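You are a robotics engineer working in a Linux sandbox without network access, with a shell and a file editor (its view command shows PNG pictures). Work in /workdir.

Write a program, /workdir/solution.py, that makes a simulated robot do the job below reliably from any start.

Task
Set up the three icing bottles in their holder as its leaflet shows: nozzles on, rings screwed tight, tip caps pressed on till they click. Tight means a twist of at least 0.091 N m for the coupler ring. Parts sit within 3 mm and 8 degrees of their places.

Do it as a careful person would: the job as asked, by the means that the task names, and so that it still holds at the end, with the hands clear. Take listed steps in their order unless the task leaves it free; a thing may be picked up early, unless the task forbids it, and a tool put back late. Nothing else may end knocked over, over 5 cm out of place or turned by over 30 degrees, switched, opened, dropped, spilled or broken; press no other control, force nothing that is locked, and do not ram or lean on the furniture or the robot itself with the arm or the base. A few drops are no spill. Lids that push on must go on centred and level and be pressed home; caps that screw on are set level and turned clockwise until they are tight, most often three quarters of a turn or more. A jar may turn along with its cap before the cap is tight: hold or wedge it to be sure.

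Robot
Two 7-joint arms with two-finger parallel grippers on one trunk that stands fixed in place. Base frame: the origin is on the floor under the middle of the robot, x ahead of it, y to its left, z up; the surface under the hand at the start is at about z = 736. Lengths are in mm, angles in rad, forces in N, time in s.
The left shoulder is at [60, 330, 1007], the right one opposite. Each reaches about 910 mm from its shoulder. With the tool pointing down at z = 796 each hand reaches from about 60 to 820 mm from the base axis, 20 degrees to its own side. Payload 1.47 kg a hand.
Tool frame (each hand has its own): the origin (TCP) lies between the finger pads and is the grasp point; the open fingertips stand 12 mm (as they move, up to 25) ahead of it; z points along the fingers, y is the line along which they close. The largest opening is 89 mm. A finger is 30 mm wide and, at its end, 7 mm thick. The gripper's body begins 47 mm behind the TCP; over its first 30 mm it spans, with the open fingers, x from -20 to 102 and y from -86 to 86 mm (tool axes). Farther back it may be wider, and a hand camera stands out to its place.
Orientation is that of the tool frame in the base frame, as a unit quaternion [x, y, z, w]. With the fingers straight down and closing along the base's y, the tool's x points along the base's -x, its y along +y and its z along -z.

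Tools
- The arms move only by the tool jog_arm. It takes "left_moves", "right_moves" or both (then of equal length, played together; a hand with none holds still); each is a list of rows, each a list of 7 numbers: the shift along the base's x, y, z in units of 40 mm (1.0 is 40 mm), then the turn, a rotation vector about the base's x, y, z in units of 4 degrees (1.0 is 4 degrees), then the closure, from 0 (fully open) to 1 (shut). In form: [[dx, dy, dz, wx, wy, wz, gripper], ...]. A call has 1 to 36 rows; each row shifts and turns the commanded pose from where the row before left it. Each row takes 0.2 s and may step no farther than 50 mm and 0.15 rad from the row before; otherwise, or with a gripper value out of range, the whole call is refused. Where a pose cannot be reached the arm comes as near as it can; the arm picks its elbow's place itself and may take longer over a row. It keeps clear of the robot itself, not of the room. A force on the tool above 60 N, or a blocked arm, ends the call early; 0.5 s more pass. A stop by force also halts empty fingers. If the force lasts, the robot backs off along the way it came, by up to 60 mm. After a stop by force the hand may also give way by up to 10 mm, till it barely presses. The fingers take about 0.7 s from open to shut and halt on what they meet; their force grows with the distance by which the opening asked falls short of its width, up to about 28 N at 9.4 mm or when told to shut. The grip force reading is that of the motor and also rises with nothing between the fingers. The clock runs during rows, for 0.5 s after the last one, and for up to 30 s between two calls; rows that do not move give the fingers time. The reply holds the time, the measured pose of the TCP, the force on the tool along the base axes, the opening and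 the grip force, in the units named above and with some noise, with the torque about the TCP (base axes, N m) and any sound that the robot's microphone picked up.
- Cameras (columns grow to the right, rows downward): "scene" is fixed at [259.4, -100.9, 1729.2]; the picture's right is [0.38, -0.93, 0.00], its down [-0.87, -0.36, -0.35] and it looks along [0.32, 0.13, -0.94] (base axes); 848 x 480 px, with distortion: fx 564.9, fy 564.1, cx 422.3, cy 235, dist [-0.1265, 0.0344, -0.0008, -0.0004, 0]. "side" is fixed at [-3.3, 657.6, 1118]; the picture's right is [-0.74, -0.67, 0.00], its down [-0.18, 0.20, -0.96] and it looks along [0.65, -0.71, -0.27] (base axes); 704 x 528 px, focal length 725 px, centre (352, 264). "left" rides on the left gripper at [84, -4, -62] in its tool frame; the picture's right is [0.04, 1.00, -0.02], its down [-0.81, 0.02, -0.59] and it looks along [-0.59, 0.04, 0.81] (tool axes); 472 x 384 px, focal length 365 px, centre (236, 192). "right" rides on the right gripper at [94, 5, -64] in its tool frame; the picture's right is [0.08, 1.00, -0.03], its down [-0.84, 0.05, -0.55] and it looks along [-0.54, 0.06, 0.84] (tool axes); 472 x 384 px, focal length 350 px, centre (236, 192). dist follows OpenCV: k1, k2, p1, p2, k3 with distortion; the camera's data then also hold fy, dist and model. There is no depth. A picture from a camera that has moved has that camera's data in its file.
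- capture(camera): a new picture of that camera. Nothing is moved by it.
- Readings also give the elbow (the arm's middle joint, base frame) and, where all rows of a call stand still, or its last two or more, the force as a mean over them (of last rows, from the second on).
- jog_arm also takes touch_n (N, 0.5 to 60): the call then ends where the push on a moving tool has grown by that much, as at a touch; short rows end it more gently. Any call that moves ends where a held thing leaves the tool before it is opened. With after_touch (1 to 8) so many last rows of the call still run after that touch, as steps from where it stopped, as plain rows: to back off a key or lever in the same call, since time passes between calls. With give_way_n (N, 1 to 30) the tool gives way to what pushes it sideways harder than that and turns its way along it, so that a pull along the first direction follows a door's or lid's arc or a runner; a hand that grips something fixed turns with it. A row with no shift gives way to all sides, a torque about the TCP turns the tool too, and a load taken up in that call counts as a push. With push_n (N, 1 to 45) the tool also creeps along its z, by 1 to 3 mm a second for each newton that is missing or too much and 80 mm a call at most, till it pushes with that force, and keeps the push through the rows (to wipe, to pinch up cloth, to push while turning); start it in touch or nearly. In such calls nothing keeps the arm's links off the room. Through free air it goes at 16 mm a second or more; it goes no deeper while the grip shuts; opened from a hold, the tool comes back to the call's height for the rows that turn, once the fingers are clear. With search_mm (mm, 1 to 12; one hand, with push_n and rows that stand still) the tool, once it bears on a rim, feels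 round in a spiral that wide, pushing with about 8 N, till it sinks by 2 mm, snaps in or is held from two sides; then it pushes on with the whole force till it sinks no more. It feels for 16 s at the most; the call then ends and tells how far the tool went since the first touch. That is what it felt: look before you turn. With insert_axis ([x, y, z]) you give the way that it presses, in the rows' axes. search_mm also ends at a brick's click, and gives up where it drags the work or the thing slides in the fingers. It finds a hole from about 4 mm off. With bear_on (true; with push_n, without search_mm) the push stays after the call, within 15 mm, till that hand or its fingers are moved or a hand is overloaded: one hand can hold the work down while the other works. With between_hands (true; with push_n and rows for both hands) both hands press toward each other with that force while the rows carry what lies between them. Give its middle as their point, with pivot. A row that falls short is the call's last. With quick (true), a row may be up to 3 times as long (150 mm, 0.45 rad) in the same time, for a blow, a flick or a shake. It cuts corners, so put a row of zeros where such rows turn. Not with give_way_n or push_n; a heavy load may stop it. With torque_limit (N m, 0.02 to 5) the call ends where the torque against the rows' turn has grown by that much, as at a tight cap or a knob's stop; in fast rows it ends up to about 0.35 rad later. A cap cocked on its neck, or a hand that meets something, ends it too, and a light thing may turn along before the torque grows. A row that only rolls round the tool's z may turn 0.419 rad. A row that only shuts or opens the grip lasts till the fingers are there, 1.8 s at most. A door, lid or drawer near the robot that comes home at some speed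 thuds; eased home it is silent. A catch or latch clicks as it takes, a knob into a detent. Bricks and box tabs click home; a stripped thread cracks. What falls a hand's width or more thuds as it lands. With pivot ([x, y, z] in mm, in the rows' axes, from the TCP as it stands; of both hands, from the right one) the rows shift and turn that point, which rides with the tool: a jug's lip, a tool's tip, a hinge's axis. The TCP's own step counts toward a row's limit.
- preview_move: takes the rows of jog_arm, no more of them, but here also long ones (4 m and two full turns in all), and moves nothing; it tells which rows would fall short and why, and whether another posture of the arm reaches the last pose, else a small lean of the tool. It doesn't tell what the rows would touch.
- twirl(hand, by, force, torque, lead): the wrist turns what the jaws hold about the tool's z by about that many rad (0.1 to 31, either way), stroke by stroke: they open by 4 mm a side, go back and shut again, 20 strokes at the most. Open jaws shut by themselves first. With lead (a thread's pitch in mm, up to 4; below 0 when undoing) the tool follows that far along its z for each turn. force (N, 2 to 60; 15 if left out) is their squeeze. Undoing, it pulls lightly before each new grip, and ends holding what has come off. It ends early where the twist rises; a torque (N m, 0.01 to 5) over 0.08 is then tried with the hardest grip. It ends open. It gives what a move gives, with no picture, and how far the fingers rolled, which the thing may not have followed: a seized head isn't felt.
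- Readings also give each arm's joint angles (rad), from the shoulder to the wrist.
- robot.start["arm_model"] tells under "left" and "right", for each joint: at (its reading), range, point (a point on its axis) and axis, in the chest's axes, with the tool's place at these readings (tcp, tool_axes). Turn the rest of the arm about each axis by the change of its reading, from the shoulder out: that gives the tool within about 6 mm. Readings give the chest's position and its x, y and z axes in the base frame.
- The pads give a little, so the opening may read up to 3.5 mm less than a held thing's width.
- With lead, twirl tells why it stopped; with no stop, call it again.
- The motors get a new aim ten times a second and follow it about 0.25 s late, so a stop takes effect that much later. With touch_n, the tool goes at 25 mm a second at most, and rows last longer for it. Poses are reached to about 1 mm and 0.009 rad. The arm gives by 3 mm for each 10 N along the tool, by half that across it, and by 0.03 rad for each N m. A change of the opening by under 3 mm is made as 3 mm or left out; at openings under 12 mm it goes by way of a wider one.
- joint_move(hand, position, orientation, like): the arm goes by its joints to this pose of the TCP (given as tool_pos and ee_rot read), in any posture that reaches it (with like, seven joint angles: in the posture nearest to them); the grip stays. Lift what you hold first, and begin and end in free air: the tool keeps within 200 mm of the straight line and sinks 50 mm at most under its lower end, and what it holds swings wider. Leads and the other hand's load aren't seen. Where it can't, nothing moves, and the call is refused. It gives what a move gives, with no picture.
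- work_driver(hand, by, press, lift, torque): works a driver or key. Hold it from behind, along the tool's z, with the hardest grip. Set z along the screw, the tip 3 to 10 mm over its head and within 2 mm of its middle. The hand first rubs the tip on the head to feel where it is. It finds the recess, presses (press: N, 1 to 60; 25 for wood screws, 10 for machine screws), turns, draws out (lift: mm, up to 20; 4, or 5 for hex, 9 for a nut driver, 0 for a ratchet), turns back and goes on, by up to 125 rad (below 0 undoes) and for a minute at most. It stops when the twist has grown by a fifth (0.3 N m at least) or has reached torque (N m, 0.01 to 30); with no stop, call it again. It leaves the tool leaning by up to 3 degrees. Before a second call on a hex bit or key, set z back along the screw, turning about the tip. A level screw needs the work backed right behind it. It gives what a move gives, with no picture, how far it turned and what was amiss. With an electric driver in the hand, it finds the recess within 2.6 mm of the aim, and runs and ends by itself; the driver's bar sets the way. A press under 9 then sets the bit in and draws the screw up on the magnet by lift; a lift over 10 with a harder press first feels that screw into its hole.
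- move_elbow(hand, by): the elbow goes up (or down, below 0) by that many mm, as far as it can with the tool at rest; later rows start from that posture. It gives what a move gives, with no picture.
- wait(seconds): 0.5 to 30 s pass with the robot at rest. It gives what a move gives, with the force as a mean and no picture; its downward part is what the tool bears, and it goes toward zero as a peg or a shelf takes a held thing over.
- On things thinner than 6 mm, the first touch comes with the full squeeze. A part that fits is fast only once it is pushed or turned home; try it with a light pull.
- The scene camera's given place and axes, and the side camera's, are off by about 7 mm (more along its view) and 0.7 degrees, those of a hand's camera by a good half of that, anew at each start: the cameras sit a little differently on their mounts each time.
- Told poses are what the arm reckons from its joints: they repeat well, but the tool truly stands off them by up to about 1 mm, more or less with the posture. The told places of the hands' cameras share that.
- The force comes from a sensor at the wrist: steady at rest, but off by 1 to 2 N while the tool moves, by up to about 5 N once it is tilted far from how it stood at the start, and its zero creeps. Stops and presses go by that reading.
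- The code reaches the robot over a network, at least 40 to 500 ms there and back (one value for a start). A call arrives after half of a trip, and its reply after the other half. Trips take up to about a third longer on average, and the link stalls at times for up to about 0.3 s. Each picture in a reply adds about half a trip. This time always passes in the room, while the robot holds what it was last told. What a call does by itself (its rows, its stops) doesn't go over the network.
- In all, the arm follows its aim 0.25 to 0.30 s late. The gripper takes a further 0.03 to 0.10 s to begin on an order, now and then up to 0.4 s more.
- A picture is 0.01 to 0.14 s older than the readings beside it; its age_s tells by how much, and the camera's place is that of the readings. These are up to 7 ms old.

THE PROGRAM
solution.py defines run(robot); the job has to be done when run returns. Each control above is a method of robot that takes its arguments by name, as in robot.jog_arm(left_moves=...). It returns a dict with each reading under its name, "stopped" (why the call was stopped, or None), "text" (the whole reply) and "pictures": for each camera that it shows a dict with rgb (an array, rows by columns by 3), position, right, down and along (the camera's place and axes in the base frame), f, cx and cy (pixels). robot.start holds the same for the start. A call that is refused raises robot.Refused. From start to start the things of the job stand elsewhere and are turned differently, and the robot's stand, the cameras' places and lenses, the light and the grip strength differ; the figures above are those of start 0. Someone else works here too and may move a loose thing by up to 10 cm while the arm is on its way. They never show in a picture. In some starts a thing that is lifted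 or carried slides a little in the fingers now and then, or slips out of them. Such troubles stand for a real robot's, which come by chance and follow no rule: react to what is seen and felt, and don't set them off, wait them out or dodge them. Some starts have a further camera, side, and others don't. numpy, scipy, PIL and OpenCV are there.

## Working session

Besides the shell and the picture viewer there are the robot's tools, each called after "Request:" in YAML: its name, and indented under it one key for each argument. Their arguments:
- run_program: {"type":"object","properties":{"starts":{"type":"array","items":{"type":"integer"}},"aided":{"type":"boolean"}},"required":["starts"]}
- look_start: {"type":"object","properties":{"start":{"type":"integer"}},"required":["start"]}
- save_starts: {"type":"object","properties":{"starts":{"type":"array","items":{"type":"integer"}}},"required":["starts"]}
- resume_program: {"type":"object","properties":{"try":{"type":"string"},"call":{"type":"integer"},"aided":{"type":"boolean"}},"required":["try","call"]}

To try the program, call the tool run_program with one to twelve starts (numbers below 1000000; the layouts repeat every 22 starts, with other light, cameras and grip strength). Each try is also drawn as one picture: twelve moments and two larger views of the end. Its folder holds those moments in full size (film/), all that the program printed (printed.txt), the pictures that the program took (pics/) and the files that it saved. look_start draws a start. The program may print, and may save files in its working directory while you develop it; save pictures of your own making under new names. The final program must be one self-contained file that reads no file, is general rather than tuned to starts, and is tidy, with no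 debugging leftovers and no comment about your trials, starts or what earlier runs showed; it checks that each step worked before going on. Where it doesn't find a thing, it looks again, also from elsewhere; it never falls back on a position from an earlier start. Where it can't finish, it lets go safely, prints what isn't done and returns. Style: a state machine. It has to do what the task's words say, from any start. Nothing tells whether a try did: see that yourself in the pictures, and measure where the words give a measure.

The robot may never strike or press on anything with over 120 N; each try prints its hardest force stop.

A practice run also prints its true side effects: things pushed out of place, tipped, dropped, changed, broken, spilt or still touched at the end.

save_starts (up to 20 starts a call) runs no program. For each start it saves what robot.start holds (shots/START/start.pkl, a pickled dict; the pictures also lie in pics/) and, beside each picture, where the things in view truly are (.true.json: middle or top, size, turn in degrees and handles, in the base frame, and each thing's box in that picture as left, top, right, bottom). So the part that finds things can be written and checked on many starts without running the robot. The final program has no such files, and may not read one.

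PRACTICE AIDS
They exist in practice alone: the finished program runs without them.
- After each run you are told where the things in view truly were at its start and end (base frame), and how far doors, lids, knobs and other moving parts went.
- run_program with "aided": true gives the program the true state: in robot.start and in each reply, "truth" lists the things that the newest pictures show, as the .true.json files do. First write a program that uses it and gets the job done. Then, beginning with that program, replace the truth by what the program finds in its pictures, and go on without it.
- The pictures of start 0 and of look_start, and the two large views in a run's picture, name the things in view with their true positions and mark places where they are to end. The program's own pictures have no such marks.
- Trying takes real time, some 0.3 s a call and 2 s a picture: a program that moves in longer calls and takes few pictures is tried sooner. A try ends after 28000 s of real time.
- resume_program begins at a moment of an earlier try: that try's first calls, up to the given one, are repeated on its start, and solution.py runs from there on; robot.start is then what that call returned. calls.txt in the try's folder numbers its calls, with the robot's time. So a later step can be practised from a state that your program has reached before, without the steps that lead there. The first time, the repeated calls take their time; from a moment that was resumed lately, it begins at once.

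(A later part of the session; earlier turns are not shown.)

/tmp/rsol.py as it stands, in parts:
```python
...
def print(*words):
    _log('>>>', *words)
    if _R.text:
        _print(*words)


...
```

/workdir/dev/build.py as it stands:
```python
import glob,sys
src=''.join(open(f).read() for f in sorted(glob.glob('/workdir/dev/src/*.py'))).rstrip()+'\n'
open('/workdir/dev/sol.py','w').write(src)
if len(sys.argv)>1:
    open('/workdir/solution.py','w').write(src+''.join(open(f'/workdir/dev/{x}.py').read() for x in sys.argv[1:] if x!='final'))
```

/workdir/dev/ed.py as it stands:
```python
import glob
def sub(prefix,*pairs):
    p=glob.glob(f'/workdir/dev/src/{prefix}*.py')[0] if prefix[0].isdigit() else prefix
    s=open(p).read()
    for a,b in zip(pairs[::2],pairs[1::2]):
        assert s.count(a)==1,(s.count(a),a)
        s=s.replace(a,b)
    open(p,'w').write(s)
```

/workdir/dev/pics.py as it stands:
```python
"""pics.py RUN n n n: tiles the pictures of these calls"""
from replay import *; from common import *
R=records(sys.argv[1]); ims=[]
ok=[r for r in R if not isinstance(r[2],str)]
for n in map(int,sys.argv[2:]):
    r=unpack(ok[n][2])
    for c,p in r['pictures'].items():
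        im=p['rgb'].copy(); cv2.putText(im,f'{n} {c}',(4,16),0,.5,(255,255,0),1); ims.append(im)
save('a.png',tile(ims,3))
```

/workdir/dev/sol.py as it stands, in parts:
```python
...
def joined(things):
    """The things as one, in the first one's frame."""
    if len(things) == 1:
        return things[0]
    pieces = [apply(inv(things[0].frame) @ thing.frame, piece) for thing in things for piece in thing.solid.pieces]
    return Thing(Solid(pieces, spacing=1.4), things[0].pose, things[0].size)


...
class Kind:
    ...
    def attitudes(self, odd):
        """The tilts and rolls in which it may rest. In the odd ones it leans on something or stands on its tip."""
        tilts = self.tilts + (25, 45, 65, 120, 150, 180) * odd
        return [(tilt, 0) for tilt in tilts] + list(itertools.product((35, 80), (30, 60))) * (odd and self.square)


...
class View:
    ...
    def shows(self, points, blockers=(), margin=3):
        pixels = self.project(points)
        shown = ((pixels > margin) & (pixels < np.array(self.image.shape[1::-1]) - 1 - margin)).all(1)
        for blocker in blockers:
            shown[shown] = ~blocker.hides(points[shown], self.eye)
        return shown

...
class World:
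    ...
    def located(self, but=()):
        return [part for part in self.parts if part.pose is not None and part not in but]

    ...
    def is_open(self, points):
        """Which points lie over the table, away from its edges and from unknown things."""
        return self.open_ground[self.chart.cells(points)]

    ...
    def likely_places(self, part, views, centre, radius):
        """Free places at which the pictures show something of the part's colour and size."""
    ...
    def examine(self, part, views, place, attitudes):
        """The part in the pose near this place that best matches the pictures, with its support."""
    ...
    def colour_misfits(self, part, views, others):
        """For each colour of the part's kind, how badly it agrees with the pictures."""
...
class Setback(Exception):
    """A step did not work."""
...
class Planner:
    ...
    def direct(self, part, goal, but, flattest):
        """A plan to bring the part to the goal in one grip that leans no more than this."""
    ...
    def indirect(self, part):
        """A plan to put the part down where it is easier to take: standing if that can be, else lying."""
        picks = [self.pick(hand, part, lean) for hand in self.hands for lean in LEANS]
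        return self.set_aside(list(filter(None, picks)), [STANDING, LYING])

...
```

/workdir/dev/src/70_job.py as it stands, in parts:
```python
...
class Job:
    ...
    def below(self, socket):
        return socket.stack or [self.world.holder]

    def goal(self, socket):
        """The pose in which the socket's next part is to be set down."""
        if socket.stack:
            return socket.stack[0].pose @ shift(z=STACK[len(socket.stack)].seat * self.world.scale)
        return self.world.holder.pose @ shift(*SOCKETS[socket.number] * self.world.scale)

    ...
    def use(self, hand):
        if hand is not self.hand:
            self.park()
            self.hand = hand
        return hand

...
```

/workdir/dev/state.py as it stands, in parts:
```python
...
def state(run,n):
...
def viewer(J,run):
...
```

```bash
cd /workdir/dev; python3 pics.py 023_start1 47 84 87 153 156 618; cat src/40_finding.py | sed -n '/class TableMap/,$p'
```

```text
class TableMap:
    """The scene camera's picture, redrawn on a grid that lies on the table."""
    CELL = 4
    LOW, HIGH = (160, -860), (1080, 860)

    def __init__(self, view, height):
        self.view, self.height = view, height
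        self.shape = tuple(np.subtract(self.HIGH, self.LOW) // self.CELL + 1)
        self.points = lattice(self.LOW + (height,), self.HIGH + (height,), self.CELL)
        seen = view.shows(self.points)
        view.camera.table = np.median(tint(view.colours(self.points[seen & (abs(self.points[:, 0] - 600) < 250)])), axis=0)
        tints = cv2.GaussianBlur(view.tints(self.points).reshape(*self.shape, 3), (0, 0), 0.7).reshape(-1, 3)
        self.redness = tints[:, 1]
        self.bare = seen & (norm(tints[:, 1:] - [-0.02, 0], axis=1) < 0.11)
        hull = cv2.convexHull(cv2.findNonZero(self.grid(self.regions(self.opened(self.bare, 12))[0])))
        self.top = seen & (cv2.fillConvexPoly(np.zeros(self.shape, np.uint8), hull, 1).ravel() > 0)
        self.wood = self.top & (WOOD_SHADE.misfit(tints) < 9) & ~self.bare

    def grid(self, mask):
        return mask.reshape(self.shape).astype(np.uint8)

    def depth(self, mask):
        """How far inside the mask each point lies."""
        return cv2.distanceTransform(self.grid(mask), cv2.DIST_L2, 5).ravel().astype(float) * self.CELL

    def grown(self, mask, by):
        return self.depth(~mask) <= by

    def opened(self, mask, radius):
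        return self.grown(self.depth(mask) > radius, radius)

    def regions(self, mask, area=0):
        """The connected regions of at least this area, the largest first."""
        _, labels, stats, _ = cv2.connectedComponentsWithStats(self.grid(mask))
        areas = stats[1:, cv2.CC_STAT_AREA] * self.CELL ** 2
        return [labels.ravel() == k + 1 for k in np.argsort(-areas) if areas[k] >= area]

    def behind(self, things):
        return np.any([thing.hides(self.points, self.view.eye) for thing in things], axis=0)

    def cells(self, points):
        """The numbers of the grid points at which the picture shows these points."""
        eye = self.view.eye
        on_table = eye + (points - eye) * (self.height - eye[2]) / (points[..., 2:] - eye[2])
        index = np.round((on_table[..., :2] - self.LOW) / self.CELL).astype(int)
        return np.ravel_multi_index((index[..., 0], index[..., 1]), self.shape, mode="clip")

    def find_holder(self, before=None):
        """Looks for the holder anywhere, or near where it stood before."""
        centres = self.points[(self.depth(~self.opened(self.bare, 12)) > 22) & self.grown(self.wood, 45 if before else 30)]
        yaws, sizes = range(0, 360, 4), (0.94, 1.01)
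        if before:
            centres = centres[norm(centres - before.foot, axis=1) < 180]
            yaws, sizes = bearing(before.pose[:, 0]) + np.arange(-88, 89, 2), before.size[:1]
        tiles = np.floor(centres[:, :2] / 150) @ [100, 1]
        found = []
        for tile in np.unique(tiles):
            places = self.view.onto(self.view.project(centres[tiles == tile]), self.height + DOTS[0, 2]) - UP * DOTS[0, 2]
            for yaw, size in itertools.product(yaws, sizes):
                guess = Thing(HOLDER, shift(*places.mean(0)) @ turn(z=yaw), np.full(3, size))
                scores = scan(guess, [self.view], places - guess.foot)
                found.append((scores.max(), guess.at(shift(*places[scores.argmax()]) @ turn(z=yaw))))
        return best_fit(found, [self.view], freedom((9, 9, 0), (0, 0, 4), growth=[[0.04] * 3]), count=10)

    def find_leaflet(self):
        """Looks for a sheet whose lower edge and sides are less green than the bare table next to them."""
        def step(inside, outside):
            inside, outside = self.cells(inside), self.cells(outside)
            return np.clip((self.redness[inside] - self.redness[outside]) / 0.06, 0, 1) * (self.redness[outside] < 0.08)

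        rim = self.points[self.top & (step(self.points + [8, 0, 0], self.points - [8, 0, 0]) == 1)]
        edges = [(lattice([-200, 0, 0], [200, 0, 0], 20), [0, -13, 0])]
        edges += [(lattice([210 * side, 10, 0], [210 * side, 40, 0], 10), [9 * side, 0, 0]) for side in (-1, 1)]
        found = []
        for yaw in range(-130, -49, 2):
            sheet = turn(z=yaw) @ SHEET
            scores = np.prod([step(*(rim[:, None] + apply(sheet, strip) for strip in (edge - out, edge + out))).mean(1) + 0.2
                              for edge, out in edges], axis=0)
            found += [(scores[k], Thing(PAPER, shift(*rim[k]) @ turn(z=yaw))) for k in peaks(rim, scores, 50, 1, 0)]
        return best_fit(found, [self.view], freedom((9, 9, 0), (0, 0, 3)), count=3, reaches=(9, 6, 4, 2))

    def find_boards(self, known):
        boards = []
        for region in self.regions(self.opened(self.wood & ~self.grown(self.behind(known), 6), 6), 12000):
            guesses = []
            for yaw in range(0, 90, 2):
                low, high = np.percentile(apply(turn(z=-yaw), self.points[region]), (2, 98), axis=0)
                size = np.append((high - low)[:2] / 190, 1)
                guesses.append((-size.prod(), Thing(BOARD, turn(z=yaw) @ shift(*(low + high) / 2), size)))
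            score, board = best_fit(guesses, [self.view], BOARD_WAYS, 4, (7, 5, 3, 2), known)
            if score > 0.35:
                boards.append(board)
        return boards


BOARD_WAYS = freedom((6, 6, 0), (0, 0, 3), growth=[[0.04, 0, 0], [0, 0.04, 0]])
BLUR = freedom(growth=[[0.02, 0.02, 0], [0, 0, 0.01]])  # a thing may look a little larger or smaller than it is


def best_fit(guesses, views, ways, count, reaches=(4, 3, 2, 1.5), blockers=(), hidden=0.5):
    """Fits the best of the (score, thing) guesses. Gives the support of the best result, and that result."""
    fitted = [fit(thing, views, ways, reaches, blockers) for _, thing in sorted(guesses, key=lambda pair: -pair[0])[:count]]
    results = [(support(thing, views, blockers, hidden), thing) for thing in fitted]
    return max(results, key=lambda pair: pair[0], default=(0, None))


def track(thing, views, ways, blockers=(), reach=10):
    """Finds a thing that stands about as expected, but may have been shifted sideways."""
    shifts, reaches = lattice([-reach, -reach, 0], [reach, reach, 0], 1), (7, 5, 3, 2, 1.5)
    scores = scan(thing, views, shifts)
    guesses = [(scores[k], thing.at(shift(*shifts[k]) @ thing.pose)) for k in peaks(shifts, scores, 2.5, 2, 0)]
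    stayed = best_fit([(0, thing)], views, np.vstack([0.3 * ways, BLUR]), 1, reaches, blockers, hidden=0.15)
    shifted = best_fit(guesses, views, np.vstack([ways, BLUR]), 2, reaches, blockers, hidden=0.15)
    found = shifted[1] if shifted[0] > 1.15 * stayed[0] else stayed[1]
    return support(found, views, blockers, hidden=0.02), thing.at(found.pose)


def fit_camera(guess, views):
    """Learns how a hand's camera sits on its bracket, from the fingers and the holder in its pictures. Gives the holder."""
    camera, results = views[0].camera, []
    ways = freedom((20, 20, 20), (0, 0, 5), growth=[[0.05] * 3], mount=(5, 0.5))
    for along in (0, -8, 8, -16, 16):
        camera.mount = shift(z=along)
        holder = fit(guess, views, ways, (30, 20, 14, 9, 6, 4, 3, 2, 1.5, 1.5))
        sure = [view.measure(finger, 2, [])[-1] for view in views for finger in fingers(FINGER, view.tool, view.opening)]
        results.append((np.concatenate(sure + [[0]]).mean() + support(holder, views), holder, camera.mount))
    _, holder, camera.mount = max(results, key=lambda result: result[0])
    return holder


def find_load(load, before, view):
    """Finds a held part again by the edges that it showed before. Gives their match, and its pose in tool axes."""
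    part, to_tool = load.at(before.tool @ load.pose), inv(before.tool)
    surface = np.vstack([part.surface[before.shows(part.surface, [part])], before.lines(part)[0]])
    edges = np.argwhere(before.edges[:, BORDER:-BORDER, BORDER:-BORDER] > 235)
    rays = unit(before.rays(edges[:, :0:-1]))
    nearest = surface[cKDTree(unit(surface - before.eye)).query(rays)[1]]
    points = before.eye + rays * norm(nearest - before.eye, axis=1, keepdims=True)
    own = part.swollen(1).hides(points + 150 * rays, before.eye)
    own &= before.shows(points + 150 * rays, [finger.swollen(0.7) for finger in before.screens[:2]])
    if own.sum() < 15:
        return 0, load
    some = np.flatnonzero(own)[::own.sum() // 150 + 1]
    shifts, down = lattice([-15, 0, -15], [15, 0, 21], 0.75), -view.tool[2, :3]
    lengths = norm(shifts - 0.7 * np.outer(np.maximum(shifts @ down, 0), down), axis=1)  # sliding down counts least
    options = []
    for angle in range(-36, 37, 2):
        turned = moved(np.eye(4), np.array([0, 0, 0, 0, angle, 0]), np.array([0, 0, 18]))
        pixels = view.project(apply(view.tool, apply(turned @ to_tool, points[some]) + shifts[:, None]))
        columns, rows = np.clip(np.round(pixels).astype(int) + BORDER, 0, np.subtract(view.edges.shape[:0:-1], 1)).T
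        odds = 0.012 * lengths + 0.004 * abs(angle)
        scores = view.edges[edges[some, :1], rows, columns].mean(0) / 255 - odds - 0.07 * (odds > 0)
        options.append((scores.max(), shift(*shifts[scores.argmax()]) @ turned))
    score, slide = max(options, key=lambda option: option[0])
    ways = freedom((0.6, 0.4, 0), (0.7, 1.5, 0.7), view.tool[:3, :3])
    found = fit(load.at(view.tool @ slide @ load.pose), [view], np.vstack([ways, BLUR]), (6, 4, 3, 2))
    return score, load.at(inv(view.tool) @ found.pose)
```

View /workdir/view/a.png

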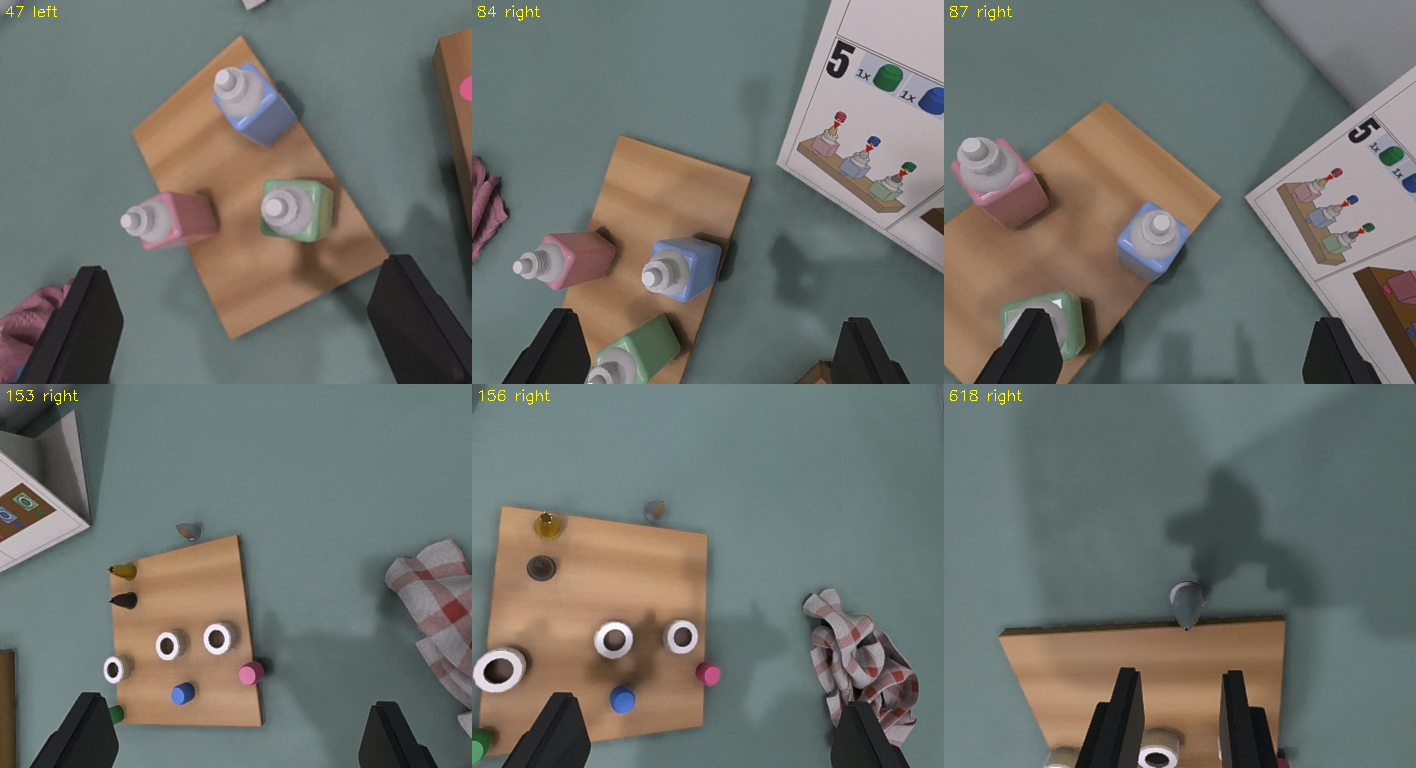

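```bash
cd /workdir/dev; cat > t39.py <<'E'
from state import *
np.set_printoptions(precision=2,suppress=True)
J=state('023_start1',158); W=J.world; V=viewer(J,'023_start1'); views=[V(153),V(156)]
print('boards',[b.middle for b in W.boards])
part=[p for p in W.parts if p.pose is None and p.kind is sol.RING_KIND][0]
print([(str(p),p.middle) for p in W.located() if p.kind is sol.RING_KIND])
places=W.likely_places(part,views,np.array([600,-550,W.table]),220); print(places, W.is_open(places))
for pl in places[:3]:
    sc,f=W.examine(part,views,pl,part.kind.attitudes(False))
    print(sc,f and (f.middle,f.tilt,[v.shows(f.corners,v.screens).mean() for v in views],W.colour_misfits(f,views,W.located(but=[part]))))
E
timeout 570 python3 t39.py; cat jcommon.py
```

```text
end of record
boards [array([712.3, 116.3, 748.6])]
[('white ring', array([ 580.4, -363.9,  759.7])), ('white ring', array([ 556.2, -504.9,  759.8]))]
[[ 535.  -680.   744.6]
 [ 505.  -710.   744.6]
 [ 515.  -685.   744.6]
 [ 530.  -700.   744.6]
 [ 470.  -680.   744.6]
 [ 440.  -670.   744.6]] [False False False False False False]
0.3217987470462623 (array([ 527.3, -680.7,  754.2]), np.float64(152.89596406838163), [np.float64(1.0), np.float64(1.0)], {'white': np.float64(0.8556135729903864)})
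0.2629943934341235 (array([ 492.3, -702. ,  769.6]), np.float64(89.94765084733103), [np.float64(0.5416666666666666), np.float64(1.0)], {'white': np.float64(37.80362408705965)})
0.4392477344169597 (array([ 501.7, -694.8,  764.3]), np.float64(82.03860044523485), [np.float64(0.8472222222222222), np.float64(1.0)], {'white': np.float64(2.774233384238615)})
"""job(run, kind): a Job with true part places, all parts of earlier kinds stacked."""
from ecommon import *; from replay import Robot, unpack, folder
import os, sys
def start_of(run):
    f=f'/workdir/dev/cache/start_{run}.pkl'
    if not os.path.exists(f): pickle.dump(pickle.load(open(folder(run)+'/replies.pkl','rb'))[2],open(f,'wb'))
    return unpack(pickle.load(open(f,'rb')))
def job(run):
    W,_,V=setup(run); T={}
    for v in V[::-1]:
        for t in v.truth:
            if not any(distance(t['centre'],u['centre'])<8 and t['name']==u['name'] for u in T.values()): T[len(T)]=t
    place_true(W,list(T.values())); W.note_clutter(); r=Robot.__new__(Robot); r.start=start_of(run); J=Job(r); J.world=W; J.planner=Planner(J.hands,W)
    J.first=[p.pose for p in W.parts]; return J
def stage(J,kind):
    W=J.world
    for p,q in zip(W.parts,J.first): p.pose=q
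    J.sockets=[Socket(k,{K:[p for p in W.parts if p.kind is K][k].colour for K in STACK}) for k in range(3)]
    for K in STACK[:STACK.index(kind)]:
        for s,p in zip(J.sockets,[p for p in W.parts if p.kind is K]): p.pose=J.goal(s); s.stack.append(p)
```

```bash
cd /workdir/dev; python3 - <<'E'
import ed
ed.sub('25','''    searches: int = 14      # how often it will still be looked for
''','''    searches: int = 14      # how often it will still be looked for
    attempts: int = 0       # how often the fingers have gone for it in vain
''')
ed.sub('70','''        plans = [(socket, self.planner.direct(part, self.goal(socket), self.below(socket), socket.flattest))
                 for socket, part in pairs]
        if not all(plan for _, plan in plans):
            stuck = [pair for pair in pairs if not any(plan and plan.part is pair[1] for _, plan in plans)]
            plans += [(socket, self.planner.indirect(part)) for socket, part in stuck]
        if not any(plan for _, plan in plans):
            self.socket, self.stuck = pairs[0]
            return self.nudge
        self.socket, self.plan = max((pair for pair in plans if pair[1]), key=lambda pair: pair[1].urgency)
        return self.take
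''','''        plans = self.plans_for([(socket, part) for socket, part in pairs if part.attempts < 3])
        if not plans:
            self.socket, self.stuck = pairs[0]
            return self.nudge
        self.socket, self.plan = max(plans, key=lambda pair: pair[1].urgency)
        return self.take
''','''        part = self.stuck
        try:''','''        part = self.stuck
        part.attempts = 0
        try:''','''        plan, part = self.plan, self.plan.part
        hand = self.use(plan.hand)
''','''        """Looks at the part twice on the way down, grips it and lifts it."""
        plan, part = self.plan, self.plan.part
        part.attempts += 1
        hand = self.use(plan.hand)
''','''            raise Setback(f"the {part} did not come up")
''','''            raise Setback(f"the {part} did not come up")
        part.attempts = 0
''','''    def note_seated(self):''','''    def plans_for(self, pairs):
        """The sockets with plans for their parts. A part that can't reach any socket in one grip is to be put down first."""
        plans = [(socket, self.planner.direct(part, self.goal(socket), self.below(socket), socket.flattest))
                 for socket, part in pairs]
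        served = [plan.part for _, plan in plans if plan]
        plans += [(socket, self.planner.indirect(part)) for socket, part in pairs if part not in served]
        return [(socket, plan) for socket, plan in plans if plan]

    def note_seated(self):''','replace(joined(self.below(socket)))','joined(self.below(socket))')
E
sed -n '/    def check/,/socket.pop/p' src/70_job.py; cat src/00_header.py src/10_geometry.py src/30_views.py
```

```text
    def check(self):
        """Makes sure that the socket's top part sits in its place. Looks again from elsewhere before it doubts that."""
        socket, part = self.socket, self.socket.stack[-1]
        length, angle = (8, 16) if socket.stage == Stage.SCREW else (4, 7)  # a loose ring may hang on the nozzle's flange
        for again in (False, True):
            views = self.stereo(part.middle) if again else [self.hand.look()]
            if again:
                self.find_base(socket, views)
            score, found = track(part, views, freedom((3, 3, 1 + 3 * again), (4, 4, 3)), self.world.blockers([part]), 4)
            if score > 0.33 and distance(found.middle, part.middle) < length and found.tilt < angle:
                return self.choose
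        socket.pop()
"""Sets up three icing bottles in their holder, as the leaflet shows."""

import itertools
from collections import Counter
from contextlib import suppress
from dataclasses import dataclass, field, replace
from enum import IntEnum
from functools import cached_property

import cv2
import numpy as np
from numpy.linalg import inv, norm
from scipy.spatial import ConvexHull, cKDTree
from scipy.spatial.transform import Rotation

# ---------------------------------------------------------------------------------------------
# Geometry
# ---------------------------------------------------------------------------------------------

UP = np.array([0.0, 0.0, 1.0])


def unit(vector):
    vector = np.asarray(vector, float)
    return vector / (norm(vector, axis=-1, keepdims=True) + 1e-12)


def shift(x=0.0, y=0.0, z=0.0):
    pose = np.eye(4)
    pose[:3, 3] = x, y, z
    return pose


def turn(x=0.0, y=0.0, z=0.0):
    """The turn by a rotation vector, given in degrees."""
    pose = np.eye(4)
    pose[:3, :3] = cv2.Rodrigues(np.radians(np.array([x, y, z], float)))[0]
    return pose


def moved(pose, step, pivot):
    """The pose after a turn by step[3:] about the pivot and a shift by step[:3]."""
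    return shift(*(pivot + step[:3])) @ turn(*step[3:]) @ shift(*-pivot) @ pose


def apply(pose, points):
    return np.asarray(points, float) @ pose[:3, :3].T + pose[:3, 3]


def bearing(vector):
    return np.degrees(np.arctan2(vector[1], vector[0]))


def wrap(angle, period=360.0):
    return (angle + period / 2) % period - period / 2


def angle_between(a, b):
    return np.degrees(np.arccos(np.clip(np.sum(unit(a) * unit(b), axis=-1), -1, 1)))


def swing(a, b):
    """The shortest rotation vector that takes direction a to direction b."""
    axis = np.cross(a, b)
    if norm(axis) < 1e-9:
        axis = np.cross(a, np.roll(a, 1) + [0.1, 0.2, 0.3])
    return unit(axis) * angle_between(a, b)


def difference(a, b):
    """The shift and the rotation vector, in base axes, that lead from pose a to pose b."""
    rotation = Rotation.from_matrix(b[:3, :3] @ a[:3, :3].T).as_rotvec(degrees=True)
    return np.concatenate([b[:3, 3] - a[:3, 3], rotation])


def distance(a, b):
    return float(norm(np.asarray(a) - b))


def pointing(azimuth, lean=0.0):
    """A tool with its camera towards the azimuth and its fingers leaning that way from straight down."""
    return turn(z=azimuth) @ turn(y=-lean) @ turn(x=180)


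def near(a, b, length, angle):
    """Whether two poses lie within this length and angle of each other."""
    change = difference(a, b)
    return norm(change[:3]) < length and norm(change[3:]) < angle


def lattice(low, high, spacing):
    """Points that fill a box, its faces included."""
    ranges = [np.linspace(a, b, int(np.ceil((b - a) / spacing)) + 1) for a, b in zip(low, high)]
    return np.stack(np.meshgrid(*ranges, indexing="ij"), axis=-1).reshape(-1, len(ranges))


def lathe(profile, sides=24):
    """The corners of a round body with the given (radius, height) profile."""
    angles = np.arange(sides) * 2 * np.pi / sides
    ring = np.column_stack([np.cos(angles), np.sin(angles), np.zeros(sides)]) * (1 + 3.3 / sides ** 2)
    return np.vstack([ring * radius + UP * height for radius, height in profile])


def cuboid(low, high):
    return np.array(list(itertools.product(*zip(low, high))), float)


def rounded_cuboid(half_width, height, radius):
    ball = unit([d for d in itertools.product((0, 0.45, 1), repeat=3) if max(d) == 1])
    corner = ball * radius + [half_width - radius, half_width - radius, height / 2 - radius]
    return np.vstack([corner * signs for signs in cuboid([-1] * 3, [1] * 3)]) + UP * height / 2


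def rectangle(half_x, half_y):
    return np.array([[-1, -1, 0], [1, -1, 0], [1, 1, 0], [-1, 1, 0]]) * [half_x, half_y, 0.0]


# ---------------------------------------------------------------------------------------------
# Pictures, and matching shapes to them
# ---------------------------------------------------------------------------------------------

DIRECTIONS = 12
BORDER = 160


@dataclass(eq=False)
class Camera:
    """What has been learnt of a camera: how it sits off its told place, and how it shows the table."""
    mount: np.ndarray = field(default_factory=lambda: np.eye(4))
    table: np.ndarray = None


class View:
    """One picture, with the place that it was taken from."""

    def __init__(self, camera, picture, tool=None, opening=None):
        self.camera, self.tool, self.opening = camera, tool, opening
        self.focal = picture["f"]
        self.centre = np.array([picture["cx"], picture["cy"]]) - 0.5
        self.told = shift(*picture["position"])
        axes = np.column_stack([picture[name] for name in ("right", "down", "along")])
        self.told[:3, :3] = Rotation.from_matrix(axes).as_matrix()
        rgb = np.asarray(picture["rgb"], np.float32)
        if picture.get("dist") is not None:
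            lens, ideal = (np.array([[self.focal, 0, self.centre[0]], [0, fy, self.centre[1]], [0, 0, 1]])
                           for fy in (picture["fy"], self.focal))
            maps = cv2.initUndistortRectifyMap(lens, np.array(picture["dist"]), None, ideal, rgb.shape[1::-1], cv2.CV_32F)
            rgb = cv2.remap(rgb, *maps, cv2.INTER_CUBIC, borderMode=cv2.BORDER_REPLICATE)
        self.image = cv2.GaussianBlur(rgb, (0, 0), 0.7)
        self.screens = [] if tool is None else fingers(FINGER_SHADE, tool, opening)

    @property
    def pose(self):
        return self.told @ self.camera.mount

    @property
    def eye(self):
        return self.pose[:3, 3]

    def project(self, points):
        local = apply(inv(self.pose), points)
        return local[..., :2] / np.maximum(local[..., 2:], 1) * self.focal + self.centre

    def rays(self, pixels):
        return np.insert((np.asarray(pixels, float) - self.centre) / self.focal, 2, 1, axis=-1) @ self.pose[:3, :3].T

    def onto(self, pixels, height):
        """The points at this height that the pixels show."""
        rays = self.rays(pixels)
        return self.eye + rays * (height - self.eye[2]) / np.minimum(rays[..., 2:], -1e-3)

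    def shows(self, points, blockers=(), margin=3):
        pixels = self.project(points)
        shown = ((pixels > margin) & (pixels < np.array(self.image.shape[1::-1]) - 1 - margin)).all(1)
        for blocker in blockers:
            shown[shown] = ~blocker.hides(points[shown], self.eye)
        return shown

    def colours(self, points):
        return sample(self.image, self.project(points))

    def tints(self, points):
        return tint(self.colours(points)) - self.camera.table

    @cached_property
    def slopes(self):
        """The colour's slopes to the right and downward. Hue counts more than brightness, which shadows change."""
        vivid = 2 * self.image - 1.4 * self.image.mean(2, keepdims=True)
        return np.dstack([cv2.Sobel(vivid, -1, *order, scale=1 / 8) for order in ((1, 0), (0, 1))])

    @cached_property
    def contrast(self):
        """For each pixel, the strength of the colour step and the direction across it."""
        steps = ((self.slopes[..., :3] + 1j * self.slopes[..., 3:]) ** 2).sum(2)
        return np.sqrt(np.abs(steps)), np.angle(steps) / 2

    @cached_property
    def grain(self):
        return float(np.median(self.contrast[0]))

    def certainty(self, strength):
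        """How surely a colour step of this strength is an edge, from 0 to 1."""
        return np.clip((strength - 2 * self.grain - 0.5) / (2 * self.grain + 3), 0, 1)

    @cached_property
    def edges(self):
        """For each direction, a map of how near an edge of that direction is. The maps have a border."""
        strength, angle = self.contrast
        pixels = np.dstack(np.indices(strength.shape)[::-1])
        across = np.dstack([np.cos(angle), np.sin(angle)])
        crest = (strength >= sample(strength, pixels + across)) & (strength >= sample(strength, pixels - across))
        thin = self.certainty(strength) * crest
        maps = []
        for k in range(DIRECTIONS):
            near = (thin * np.clip(6 * np.cos(angle - k * np.pi / DIRECTIONS) ** 2 - 4.6, 0, 1)).astype(np.float32)
            for fading, shape in ((0.9, cv2.MORPH_CROSS), (0.6, cv2.MORPH_RECT), (0.4, cv2.MORPH_CROSS)):
                near = np.maximum(near, fading * cv2.dilate(near, cv2.getStructuringElement(shape, (3, 3))))
            maps.append(np.pad(near * 255, BORDER).astype(np.uint8))
        return np.array(maps)

    @cached_property
    def roundness(self):
        """A map of where edges of all directions lie close together, as they do around a small thing."""
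        maps = [cv2.boxFilter(edges[BORDER:-BORDER, BORDER:-BORDER], cv2.CV_32F, (self.window,) * 2) for edges in self.edges]
        return np.sort(maps, axis=0)[:DIRECTIONS * 2 // 3].mean(0) / 255

    @property
    def window(self):
        return 19 if self.tool is None else 39

    @cached_property
    def background(self):
        """Each pixel's tint, and how likely the table or wood is to have it."""
        tints = tint(self.image) - self.camera.table
        return tints, np.exp(-TABLE_SHADE.misfit(tints) / 2) + np.exp(-WOOD_SHADE.misfit(tints) / 2) + 0.02

    def share(self, shade):
        """A map of how much of each pixel's neighbourhood has this shade."""
        tints, background = self.background
        likely = np.exp(-shade.misfit(tints) / 2)
        return cv2.GaussianBlur((likely / (likely + background)).astype(np.float32), (0, 0), self.window / 6)

    def lines(self, thing, blockers=None):
        """A thing's edge points, how their pixels move across the edge when they move, and their darker side."""
        solid, frame, pose = thing.solid, thing.frame, self.pose
        index = solid.outline(apply(inv(frame), self.eye))
        if blockers is not None:
            index = index[self.shows(apply(frame, solid.points[index]), blockers)]
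        points = apply(frame, solid.points[index])
        across = np.cross(self.eye - points, solid.tangents[index] @ frame[:3, :3].T)
        depth = (points - self.eye) @ pose[:3, 2]
        rates = across * (self.focal / (depth * norm(across @ pose[:3, :2], axis=1) + 1e-9))[:, None]
        return points, rates, np.sign((rates @ frame[:3, :3] * solid.darkening[index]).sum(1))

    def outermost(self, thing, points):
        """Which edge points have nothing of the thing behind them."""
        return ~thing.hides(2 * points - self.eye, self.eye)

    def measure(self, thing, reach, blockers):
        """The visible lines, with how many pixels off each point an edge lies and how sure that edge is."""
        points, rates, darker = self.lines(thing, blockers)
        if not len(points):
            return points, rates, darker, np.zeros(0), np.zeros(0)
        across = unit(rates @ self.pose[:3, :2])[:, None]
        offsets = np.arange(-np.ceil(reach) - 1, np.ceil(reach) + 1.5)
        slopes = sample(self.slopes, self.project(points)[:, None] + across * offsets[:, None])
        step = slopes[..., :3] * across[..., :1] + slopes[..., 3:] * across[..., 1:]
        strength = norm(step, axis=2)
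        sure = self.certainty(strength) * np.clip(6 * (strength / (norm(slopes, axis=2) + 1e-6)) ** 2 - 4.2, 0, 1)
        sure *= step.sum(2) * darker[:, None] <= 0
        before, here, after = strength[:, :-2], strength[:, 1:-1], strength[:, 2:]
        sure = sure[:, 1:-1] * ((here > before) & (here >= after))
        off = offsets[1:-1] + np.clip((after - before) / np.maximum(4 * here - 2 * (before + after), 1e-6), -0.5, 0.5)
        best = np.arange(len(points)), (sure * np.sqrt(here) * np.exp(-(off / reach) ** 2)).argmax(1)
        return points, rates, darker, off[best], sure[best]

    def agreement(self, thing, blockers):
        """For each visible line point: how well it lies on an edge, and whether it is of a hollow or the outer outline."""
        points, rates, darker, off, sure = self.measure(thing, 2, self.screens + list(blockers))
        closeness = np.exp(-0.5 * off ** 2 / (0.8 ** 2 + (0.3 * norm(rates, axis=1)) ** 2))
        return sure * closeness, darker != 0, self.outermost(thing, points)


def tint(rgb):
    """Brightness, redness and blueness, on a scale on which a colour cast is a plain offset."""
    logs = np.log(np.maximum(rgb, 0) + 8)
    return np.stack([logs.mean(-1), logs[..., 0] - logs[..., 1], logs[..., 2] - logs[..., 1]], axis=-1)


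def sample(image, pixels):
    """The picture's values at fractional pixels."""
    count = pixels.size // 2
    rows = np.zeros((count // 256 + 1, 256, 2), np.float32)
    rows.ravel()[:pixels.size] = pixels.ravel()
    values = cv2.remap(image, rows, None, cv2.INTER_LINEAR, borderMode=cv2.BORDER_REPLICATE)
    return values.reshape(rows.size // 2, -1)[:count].reshape(pixels.shape[:-1] + image.shape[2:])


def scan(thing, views, shifts, samples=70):
    """How well the pictures' edges agree with the thing, for each of many small shifts."""
    total = np.zeros(len(shifts))
    for view in views:
        points, rates, _ = view.lines(thing, view.screens)
        if len(points) < 20:
            continue
        some = np.linspace(0, len(points) - 1, samples).astype(int)
        direction = np.round(bearing((rates[some] @ view.pose[:3, :2]).T) / 180 * DIRECTIONS).astype(int) % DIRECTIONS
        _, rows, columns = view.edges.shape
        index = np.round(view.project(points[some]) + BORDER).astype(int) @ [1, columns] + direction * rows * columns
        moves = np.round(view.project(thing.middle + shifts) - view.project(thing.middle))
        moves = np.clip(moves, -BORDER, BORDER).astype(int) @ [1, columns]
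        total += view.edges.ravel()[moves[:, None] + index].mean(1)
    return total / 255 / len(views)


def freedom(place=(0, 0, 0), angle=(0, 0, 0), axes=np.eye(3), growth=(), mount=(0, 0)):
    """The ways in which a fit may change a thing's pose and size and the camera's mount, each by its likely amount."""
    ways = np.zeros((12 + len(growth), 15))
    ways[:3, :3], ways[3:6, 3:6] = (axes * place).T, (axes * angle).T
    ways[6:12, 9:] = np.diag(np.repeat(mount, 3))
    ways[12:, 6:9] = np.reshape(growth, (-1, 3))
    return ways[ways.any(1)]


def fit(thing, views, ways, reaches=(4, 3, 2, 1.5), blockers=()):
    """The thing, changed in the given ways until its lines lie on the pictures' edges."""
    amounts = np.zeros(len(ways))
    calibrating = ways[:, 9:].any()
    for reach in reaches:
        rows, errors, weights = [], [], []
        for view in views:
            bodies = [(thing, view.screens + list(blockers))]
            if calibrating and view.tool is not None:
                bodies += [(finger, []) for finger in fingers(FINGER, view.tool, view.opening)]
            for body, others in bodies:
                points, rates, _, off, sure = view.measure(body, reach, others)
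                axes, camera = body.pose[:3, :3], view.pose[:3, :3]
                own = np.hstack([rates, np.radians(np.cross(points - body.middle, rates)),
                                 (rates @ axes) * ((points - body.foot) @ axes)])
                mount = np.hstack([rates @ camera, np.radians(np.cross(points - view.eye, rates)) @ camera])
                rows.append(np.hstack([own * (body is thing), -mount]) @ ways.T)
                errors.append(off)
                weights.append(sure)
        rows, errors, weights = np.vstack(rows), np.concatenate(errors), np.concatenate(weights)
        change = np.zeros(len(ways))
        for spread in reach * np.array([1, 0.5, 0.3, 0.3]):
            trusted = rows.T * weights / (1 + ((errors - rows @ change) / spread) ** 2) ** 2 / reach ** 2
            change = np.linalg.solve(trusted @ rows + np.eye(len(ways)), trusted @ errors - amounts)
        amounts += change
        step = change @ ways
        thing = replace(thing, pose=moved(thing.pose, step[:6], thing.middle), size=thing.size * (1 + step[6:9]))
        if calibrating:
            views[0].camera.mount = views[0].camera.mount @ shift(*step[9:12]) @ turn(*step[12:])
    return thing


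def support(thing, views, blockers=(), hidden=0.5):
    """The share of the thing's outline and hollows that lies on edges. What is hidden counts so much against it."""
    found = wanted = 0
    for view in views:
        points, _, darker = view.lines(thing)
        wanted += hidden * ((darker != 0) | view.outermost(thing, points)).sum()
        agreement, hollow, outer = view.agreement(thing, blockers)
        wanted += (1 - hidden) * (hollow | outer).sum()
        found += agreement[hollow | outer].sum()
    return found / max(wanted, 1)


def evidence(thing, views, blockers):
    """Like the support, but fair between poses that show more or fewer inner lines."""
    agreement, _, outer = np.hstack([view.agreement(thing, blockers) for view in views])
    return (agreement - 0.3 * (1 - outer)).sum() / max(outer.sum(), 1)
```

```bash
cd /workdir/dev; sed -n '1,/class TableMap/p' src/40_finding.py; cat src/47_leaflet.py src/50_chain.py
```

```text
# ---------------------------------------------------------------------------------------------
# Finding things
# ---------------------------------------------------------------------------------------------

USUAL_TABLE = 736.0


def peaks(points, scores, apart, count, least):
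    """The numbers of the best points that lie apart from each other."""
    scores, chosen = scores.copy(), []
    while len(chosen) < count and scores.max(initial=least) > least:
        chosen.append(scores.argmax())
        scores[norm(points[:, :2] - points[chosen[-1], :2], axis=1) < apart] = least
    return chosen


class TableMap:
# Where the leaflet's picture of the finished set draws the parts of its first column, in mm from the middle of
# the sheet's lower edge, how far on its other columns lie, and the tints of its inks against the paper's.
DRAWINGS = {CAP_KIND: (-62, 115, 0), NOZZLE_KIND: (-62, 106.2, 0), BOTTLE_KIND: (-65, 75.5, 0), HOLDER: (-68.5, 62.8, 0)}
COLUMNS = np.outer(range(3), (40.1, -6.8, 0))
BRIGHT_INKS = {"pink": (-0.65, 0.7, 0.3), "blue": (-0.85, -0.35, 0.4), "green": (-1.0, -0.6, -0.5)}
INKS = {CAP_KIND: BRIGHT_INKS, HOLDER: BRIGHT_INKS,
        BOTTLE_KIND: {"pink": (-0.65, 0.35, 0.1), "blue": (-0.65, -0.2, 0.2), "green": (-0.7, -0.25, -0.25)},
        NOZZLE_KIND: {"gold": (-0.75, 0.25, -0.55), "silver": (-0.5, 0.0, 0.0), "black": (-1.4, 0.0, 0.0)}}


def read_leaflet(leaflet, view):
    """The colours that the leaflet gives the dots and each kind of part, column by column, or None if it is unclear."""
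    sheet, shifts = leaflet.pose @ SHEET, lattice([-18, -18, 0], [18, 18, 0], 0.75)
    paper = np.median(tint(view.colours(apply(sheet, lattice([-80, 105, 0], [45, 140, 0], 3)))), axis=0)
    misfits, orders = {}, {}
    for subject, spot in DRAWINGS.items():
        tints = tint(view.colours(apply(sheet, shifts[:, None] + spot + COLUMNS))) - paper
        orders[subject] = list(itertools.permutations(INKS[subject]))
        printed = np.array([[INKS[subject][colour] for colour in order] for order in orders[subject]])
        misfits[subject] = (((tints[:, None] - printed) / (0.3, 0.2, 0.2)) ** 2).sum((2, 3))
    best = np.argmin(sum(misfit.min(1) for misfit in misfits.values()))
    ranked = np.sort([misfit[best] for misfit in misfits.values()], axis=1)
    if (ranked[:, 1] < 2 * ranked[:, 0]).any():
        return None
    return {subject: orders[subject][misfit[best].argmin()] for subject, misfit in misfits.items()}


def dot_colours(holder, views):
    tints = np.median([view.tints(apply(holder.frame, DOTS)) for view in views], axis=0)
    shades = CAP_KIND.shades
    return min(itertools.permutations(shades), key=lambda order: sum(shades[c].misfit(t) for c, t in zip(order, tints)))


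# ---------------------------------------------------------------------------------------------
# The arms
# ---------------------------------------------------------------------------------------------

class Chain:
    """The joints of one arm. Works on many postures at once."""

    def __init__(self, model, chest):
        self.rest = np.array(model["at"])
        self.low, self.high = np.array(model["range"]).T
        self.axes = unit(model["axis"]) @ chest[:3, :3].T
        self.points = apply(chest, model["point"])
        self.shoulder = self.points[0]
        tool = shift(*model["tcp"])
        tool[:3, :3] = Rotation.from_matrix(np.array(model["tool_axes"]).T).as_matrix()
        self.tool = chest @ tool
        self.cross = np.array([np.cross(np.eye(3), axis) for axis in self.axes])

    def forward(self, joints):
        """The tool poses, and the axis of each joint with a point on it."""
        angles = (joints - self.rest)[:, :, None, None]
        links = np.tile(np.eye(4), (len(joints), 7, 1, 1))
        links[..., :3, :3] += np.sin(angles) * self.cross + (1 - np.cos(angles)) * (self.cross @ self.cross)
        links[..., :3, 3] = self.points - (links[..., :3, :3] @ self.points[..., None])[..., 0]
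        for k in range(1, 7):
            links[:, k] = links[:, k - 1] @ links[:, k]
        axes = (links[..., :3, :3] @ self.axes[..., None])[..., 0]
        points = (links[..., :3, :3] @ self.points[..., None])[..., 0] + links[..., :3, 3]
        return links[:, 6] @ self.tool, axes, points

    def follow(self, joints, goals, rounds=3, elbow_fixed=False):
        """The nearby postures that reach the goals, and by how many mm they still miss them."""
        lever = 200.0
        for left in range(rounds, -1, -1):
            tools, axes, points = self.forward(joints)
            spin = Rotation.from_matrix(goals[:, :3, :3] @ tools[:, :3, :3].transpose(0, 2, 1)).as_rotvec()
            error = np.hstack([goals[:, :3, 3] - tools[:, :3, 3], spin * lever])
            miss = norm(error, axis=1)
            if not left:
                return joints, miss
            jacobian = np.dstack([np.cross(axes, tools[:, None, :3, 3] - points), axes * lever])
            if elbow_fixed:
                jacobian[:, 2] = 0
            normal = jacobian.transpose(0, 2, 1) @ jacobian + np.eye(6) * (20 + 0.05 * miss ** 2)[:, None, None]
            step = (jacobian @ np.linalg.solve(normal, error[..., None]))[..., 0]
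            joints = joints + step / np.maximum(1, np.abs(step).max(1, keepdims=True) / 0.4)

    def solve(self, goals, wrist=1.2):
        """The postures with the elbow up that reach the goals, and by how many mm they miss them."""
        joints = np.tile([0, 0.5, 0, 1.8, 0, wrist, 0], (len(goals), 1))
        wrists = goals[:, :3, 3] - 200 * goals[:, :3, 2] - self.shoulder
        joints[:, 0] = np.radians(bearing(wrists.T)) * self.axes[0, 2]
        tools, axes, _ = self.forward(joints)
        rest = tools[:, :3, :3].transpose(0, 2, 1) @ goals[:, :3, :3]
        roll = np.arctan2(rest[:, 1, 0] - rest[:, 0, 1], rest[:, 0, 0] + rest[:, 1, 1])
        joints[:, 6] = roll * (axes[:, 6] * tools[:, :3, 2]).sum(1)
        joints, miss = self.follow(joints, goals, 16, elbow_fixed=True)
        joints[:, ::2] = wrap(joints[:, ::2], 2 * np.pi)
        flipped, wound = abs(joints[:, 4]) > np.pi / 2, abs(joints[:, 6]) > self.high[6] - 0.15
        if wound.any():  # an elbow that stands a little aside gives the last joint room
            joints[wound, 2] = -0.6 * np.sign(joints[wound, 6])
            joints[wound], miss[wound] = self.follow(joints[wound], goals[wound], 8, elbow_fixed=True)
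        if wrist > 0 and flipped.any():
            joints[flipped], miss[flipped] = self.solve(goals[flipped], -wrist)
        return joints, miss

    def strain(self, joints, miss):
        """How awkward the postures are. Near a limit or a stretched elbow it is infinite."""
        spare = np.minimum(joints - self.low, self.high - joints).min(1)
        elbow, wrist = joints[:, 3], abs(joints[:, 5])
        cost = 2 * joints[:, 6] ** 2 + 2 * joints[:, 4] ** 2 + 160 * np.maximum(1.05 - elbow, 0) ** 2 + 20 * np.maximum(0.3 - wrist, 0)
        return np.where((miss < 1) & (spare > 0.08) & (elbow > 0.65) & (abs(joints[:, 2]) < 1), cost, np.inf)
```

```bash
cd /workdir/dev; python3 build.py; awk 'length>120{c++} END{print c, NR}' sol.py; for f in src/*.py; do awk -v f=$(basename $f) 'length>120{print f":"NR":"length": "$0}' $f; done | cut -c1-175
```

```text
47 2231
20_solids.py:60:123:             hidden |= np.where(rate < 0, crossing, 0).max(1, initial=0) < np.where(rate > 0, crossing, 1).min(1, initial=1)
20_solids.py:151:125: FINGER_SHADE = Solid([np.vstack([cuboid([-16, 0.3, -60], [16, 8.5, 1]), cuboid([-17, 0.3, -60], [17, 26, -38])])], spacing=9)
30_views.py:30:122:             maps = cv2.initUndistortRectifyMap(lens, np.array(picture["dist"]), None, ideal, rgb.shape[1::-1], cv2.CV_32F)
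30_views.py:107:125:         maps = [cv2.boxFilter(edges[BORDER:-BORDER, BORDER:-BORDER], cv2.CV_32F, (self.window,) * 2) for edges in self.edges]
30_views.py:161:123:         """For each visible line point: how well it lies on an edge, and whether it is of a hollow or the outer outline."""
40_finding.py:27:123:         view.camera.table = np.median(tint(view.colours(self.points[seen & (abs(self.points[:, 0] - 600) < 250)])), axis=0)
40_finding.py:66:123:         centres = self.points[(self.depth(~self.opened(self.bare, 12)) > 22) & self.grown(self.wood, 45 if before else 30)]
40_finding.py:74:122:             places = self.view.onto(self.view.project(centres[tiles == tile]), self.height + DOTS[0, 2]) - UP * DOTS[0, 2]
40_finding.py:93:125:             scores = np.prod([step(*(rim[:, None] + apply(sheet, strip) for strip in (edge - out, edge + out))).mean(1) + 0.2
40_finding.py:118:124:     fitted = [fit(thing, views, ways, reaches, blockers) for _, thing in sorted(guesses, key=lambda pair: -pair[0])[:count]]
40_finding.py:135:124:     """Learns how a hand's camera sits on its bracket, from the fingers and the holder in its pictures. Gives the holder."""
40_finding.py:141:121:         sure = [view.measure(finger, 2, [])[-1] for view in views for finger in fingers(FINGER, view.tool, view.opening)]
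45_world.py:29:136:         others = [thing for thing in self.things([part] + self.boards) if distance(thing.middle, part.middle) < thing.solid.radius + 90]
45_world.py:34:121:         return np.vstack([thing.surface for thing in self.things(but)] + [self.clutter, apply(self.leaflet.pose, WALLS)])
45_world.py:86:124:         gaps = part.corners[:, 2].min() - np.append(self.ground(part.middle[None]), [self.table, self.table + BOARD_HEIGHT])
45_world.py:119:124:                 guesses += [(scores[k], guess.at(shift(*shifts[k]) @ guess.pose)) for k in peaks(shifts, scores, 3, 2, 0.2)]
45_world.py:128:131:                 results.append((0.07, best_fit(leaning, views, freedom((4, 4, 4), (12, 12, 12)), 4, (5, 4, 3, 2, 1.5), others)[1]))
45_world.py:131:127:         ranked = sorted(((evidence(thing, views, others) - odds, thing) for odds, thing in results), key=lambda pair: -pair[0])
45_world.py:144:128:         return {colour: shade.misfit(np.mean(tints, axis=0)) if tints else np.inf for colour, shade in part.kind.shades.items()}
45_world.py:149:133:         A thorough search asks for less, also tries odd attitudes, and rules out the colours of parts that are known to be elsewhere.
45_world.py:161:123:                     best, part.pose, part.doubtful = score, self.settled(found, views).pose, found.doubtful or score < 0.58
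47_leaflet.py:3:121: DRAWINGS = {CAP_KIND: (-62, 115, 0), NOZZLE_KIND: (-62, 106.2, 0), BOTTLE_KIND: (-65, 75.5, 0), HOLDER: (-68.5, 62.8, 0)}
50_chain.py:71:135:         cost = 2 * joints[:, 6] ** 2 + 2 * joints[:, 4] ** 2 + 160 * np.maximum(1.05 - elbow, 0) ** 2 + 20 * np.maximum(0.3 - wrist, 0)
55_hand.py:101:125:         """Pushes straight down with this force while it aims this much farther aside. Gives the reason if it was stopped."""
55_hand.py:109:124:         """Goes by the joints to this posture. If that is refused, it goes in halves, or at last leads the tool that way."""
55_hand.py:110:129:         *way, goal = self.chain.forward(np.linspace(self.joints, joints, int(abs(joints - self.joints).max() / 0.08) + 2))[0][1:]
55_hand.py:145:121:         corners = np.vstack([cuboid(low * [1, 0, 1] - high * [0, 1, 0], high) for low, high in self.boxes(self.opening)])
60_planner.py:5:129: LEANS = [0] + [side * lean for lean in (12, 24, 35, 45, 55, 65, 78, 90, 95, 100, 110, 125, 140, 155) for side in (1, -1)] + [180]
60_planner.py:39:122:         return norm(self.points[::5, None] - np.linspace(elbow, wrist, 5), axis=2).min(initial=wrist[2] - self.table) - 65
60_planner.py:51:126:         if finger_room < -1 or hand_room < 6 or too_close or mishaps > 2 or self.digs_in(tools) or self.arm_room(joints) < 10:
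60_planner.py:226:126:                 grip = grasp(part.at(spun), lean, aside) if steep and abs(spun[2, 1]) < 0.15 + 0.3 * abs(spun[2, 2]) else None
60_planner.py:235:127:         cost, chosen = Space(hand, self.world, plan.opening, but=[part]).best(paths, extra + 40 * hidden + 0.1 * across, bound)
60_planner.py:247:128:         for lean, hand in itertools.product(LEANS, sorted(self.hands, key=lambda hand: -hand.chain.shoulder[1] * part.foot[1])):
60_planner.py:272:126:         """The best of the plans, continued by putting the part on the table in the first of the attitudes that can be had."""
60_planner.py:321:127:         """The hand and the path by which its shut fingers go down beside a part and sweep it to where it is easier to take."""
60_planner.py:335:121:                 paths.append([shift(z=20) @ tool @ shift(z=-30), tool, shift(*28 * way) @ tool, shift(*56 * way) @ tool])
60_planner.py:336:123:                 extra.append(0.3 * (lean + abs(side)) + height + max(70 - rooms[-1], 0) + 0.5 * max(abs(reach - 500), 100))
60_planner.py:360:123:         cost, chosen = space.best([[tool, shift(20, 0, -15) @ tool] for tool in tools], extra) if tools else (np.inf, None)
70_job.py:108:126:             hand.camera.table = np.median(np.vstack([tint(v.colours(bare[v.shows(bare, v.screens)])) for v in views]), axis=0)
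70_job.py:110:122:         world.holder = replace(holder, pose=moved(holder.pose, difference(holder.pose, holders[0].pose) / 2, holder.foot),
70_job.py:131:126:                 self.sockets = [Socket(k, {kind: legend[kind][column] for kind in STACK}) for k, column in enumerate(columns)]
70_job.py:133:126:                                for kind in (BOTTLE_KIND, CAP_KIND, RING_KIND, NOZZLE_KIND) for colour in sorted(legend[kind])]
70_job.py:146:126:                     world.boards = [fit(board, views, BOARD_WAYS, (7, 5, 3, 2), world.blockers([])) for board in world.boards]
70_job.py:313:122:         length, angle = (8, 16) if socket.stage == Stage.SCREW else (4, 7)  # a loose ring may hang on the nozzle's flange
70_job.py:467:125:         """The sockets with plans for their parts. A part that can't reach any socket in one grip is to be put down first."""
70_job.py:600:131:         goals = [moved(hand.tool, np.array([0, 0, -depth * k / 10, 0, 0, 10 * np.sin(k * np.pi / 2)]), axis) for k in range(1, 11)]
70_job.py:605:131:         return self.hand.closure == 1 and -4.5 < self.hand.opening - part.kind.width * self.world.scale < (7 if by_flange else 2.5)
```

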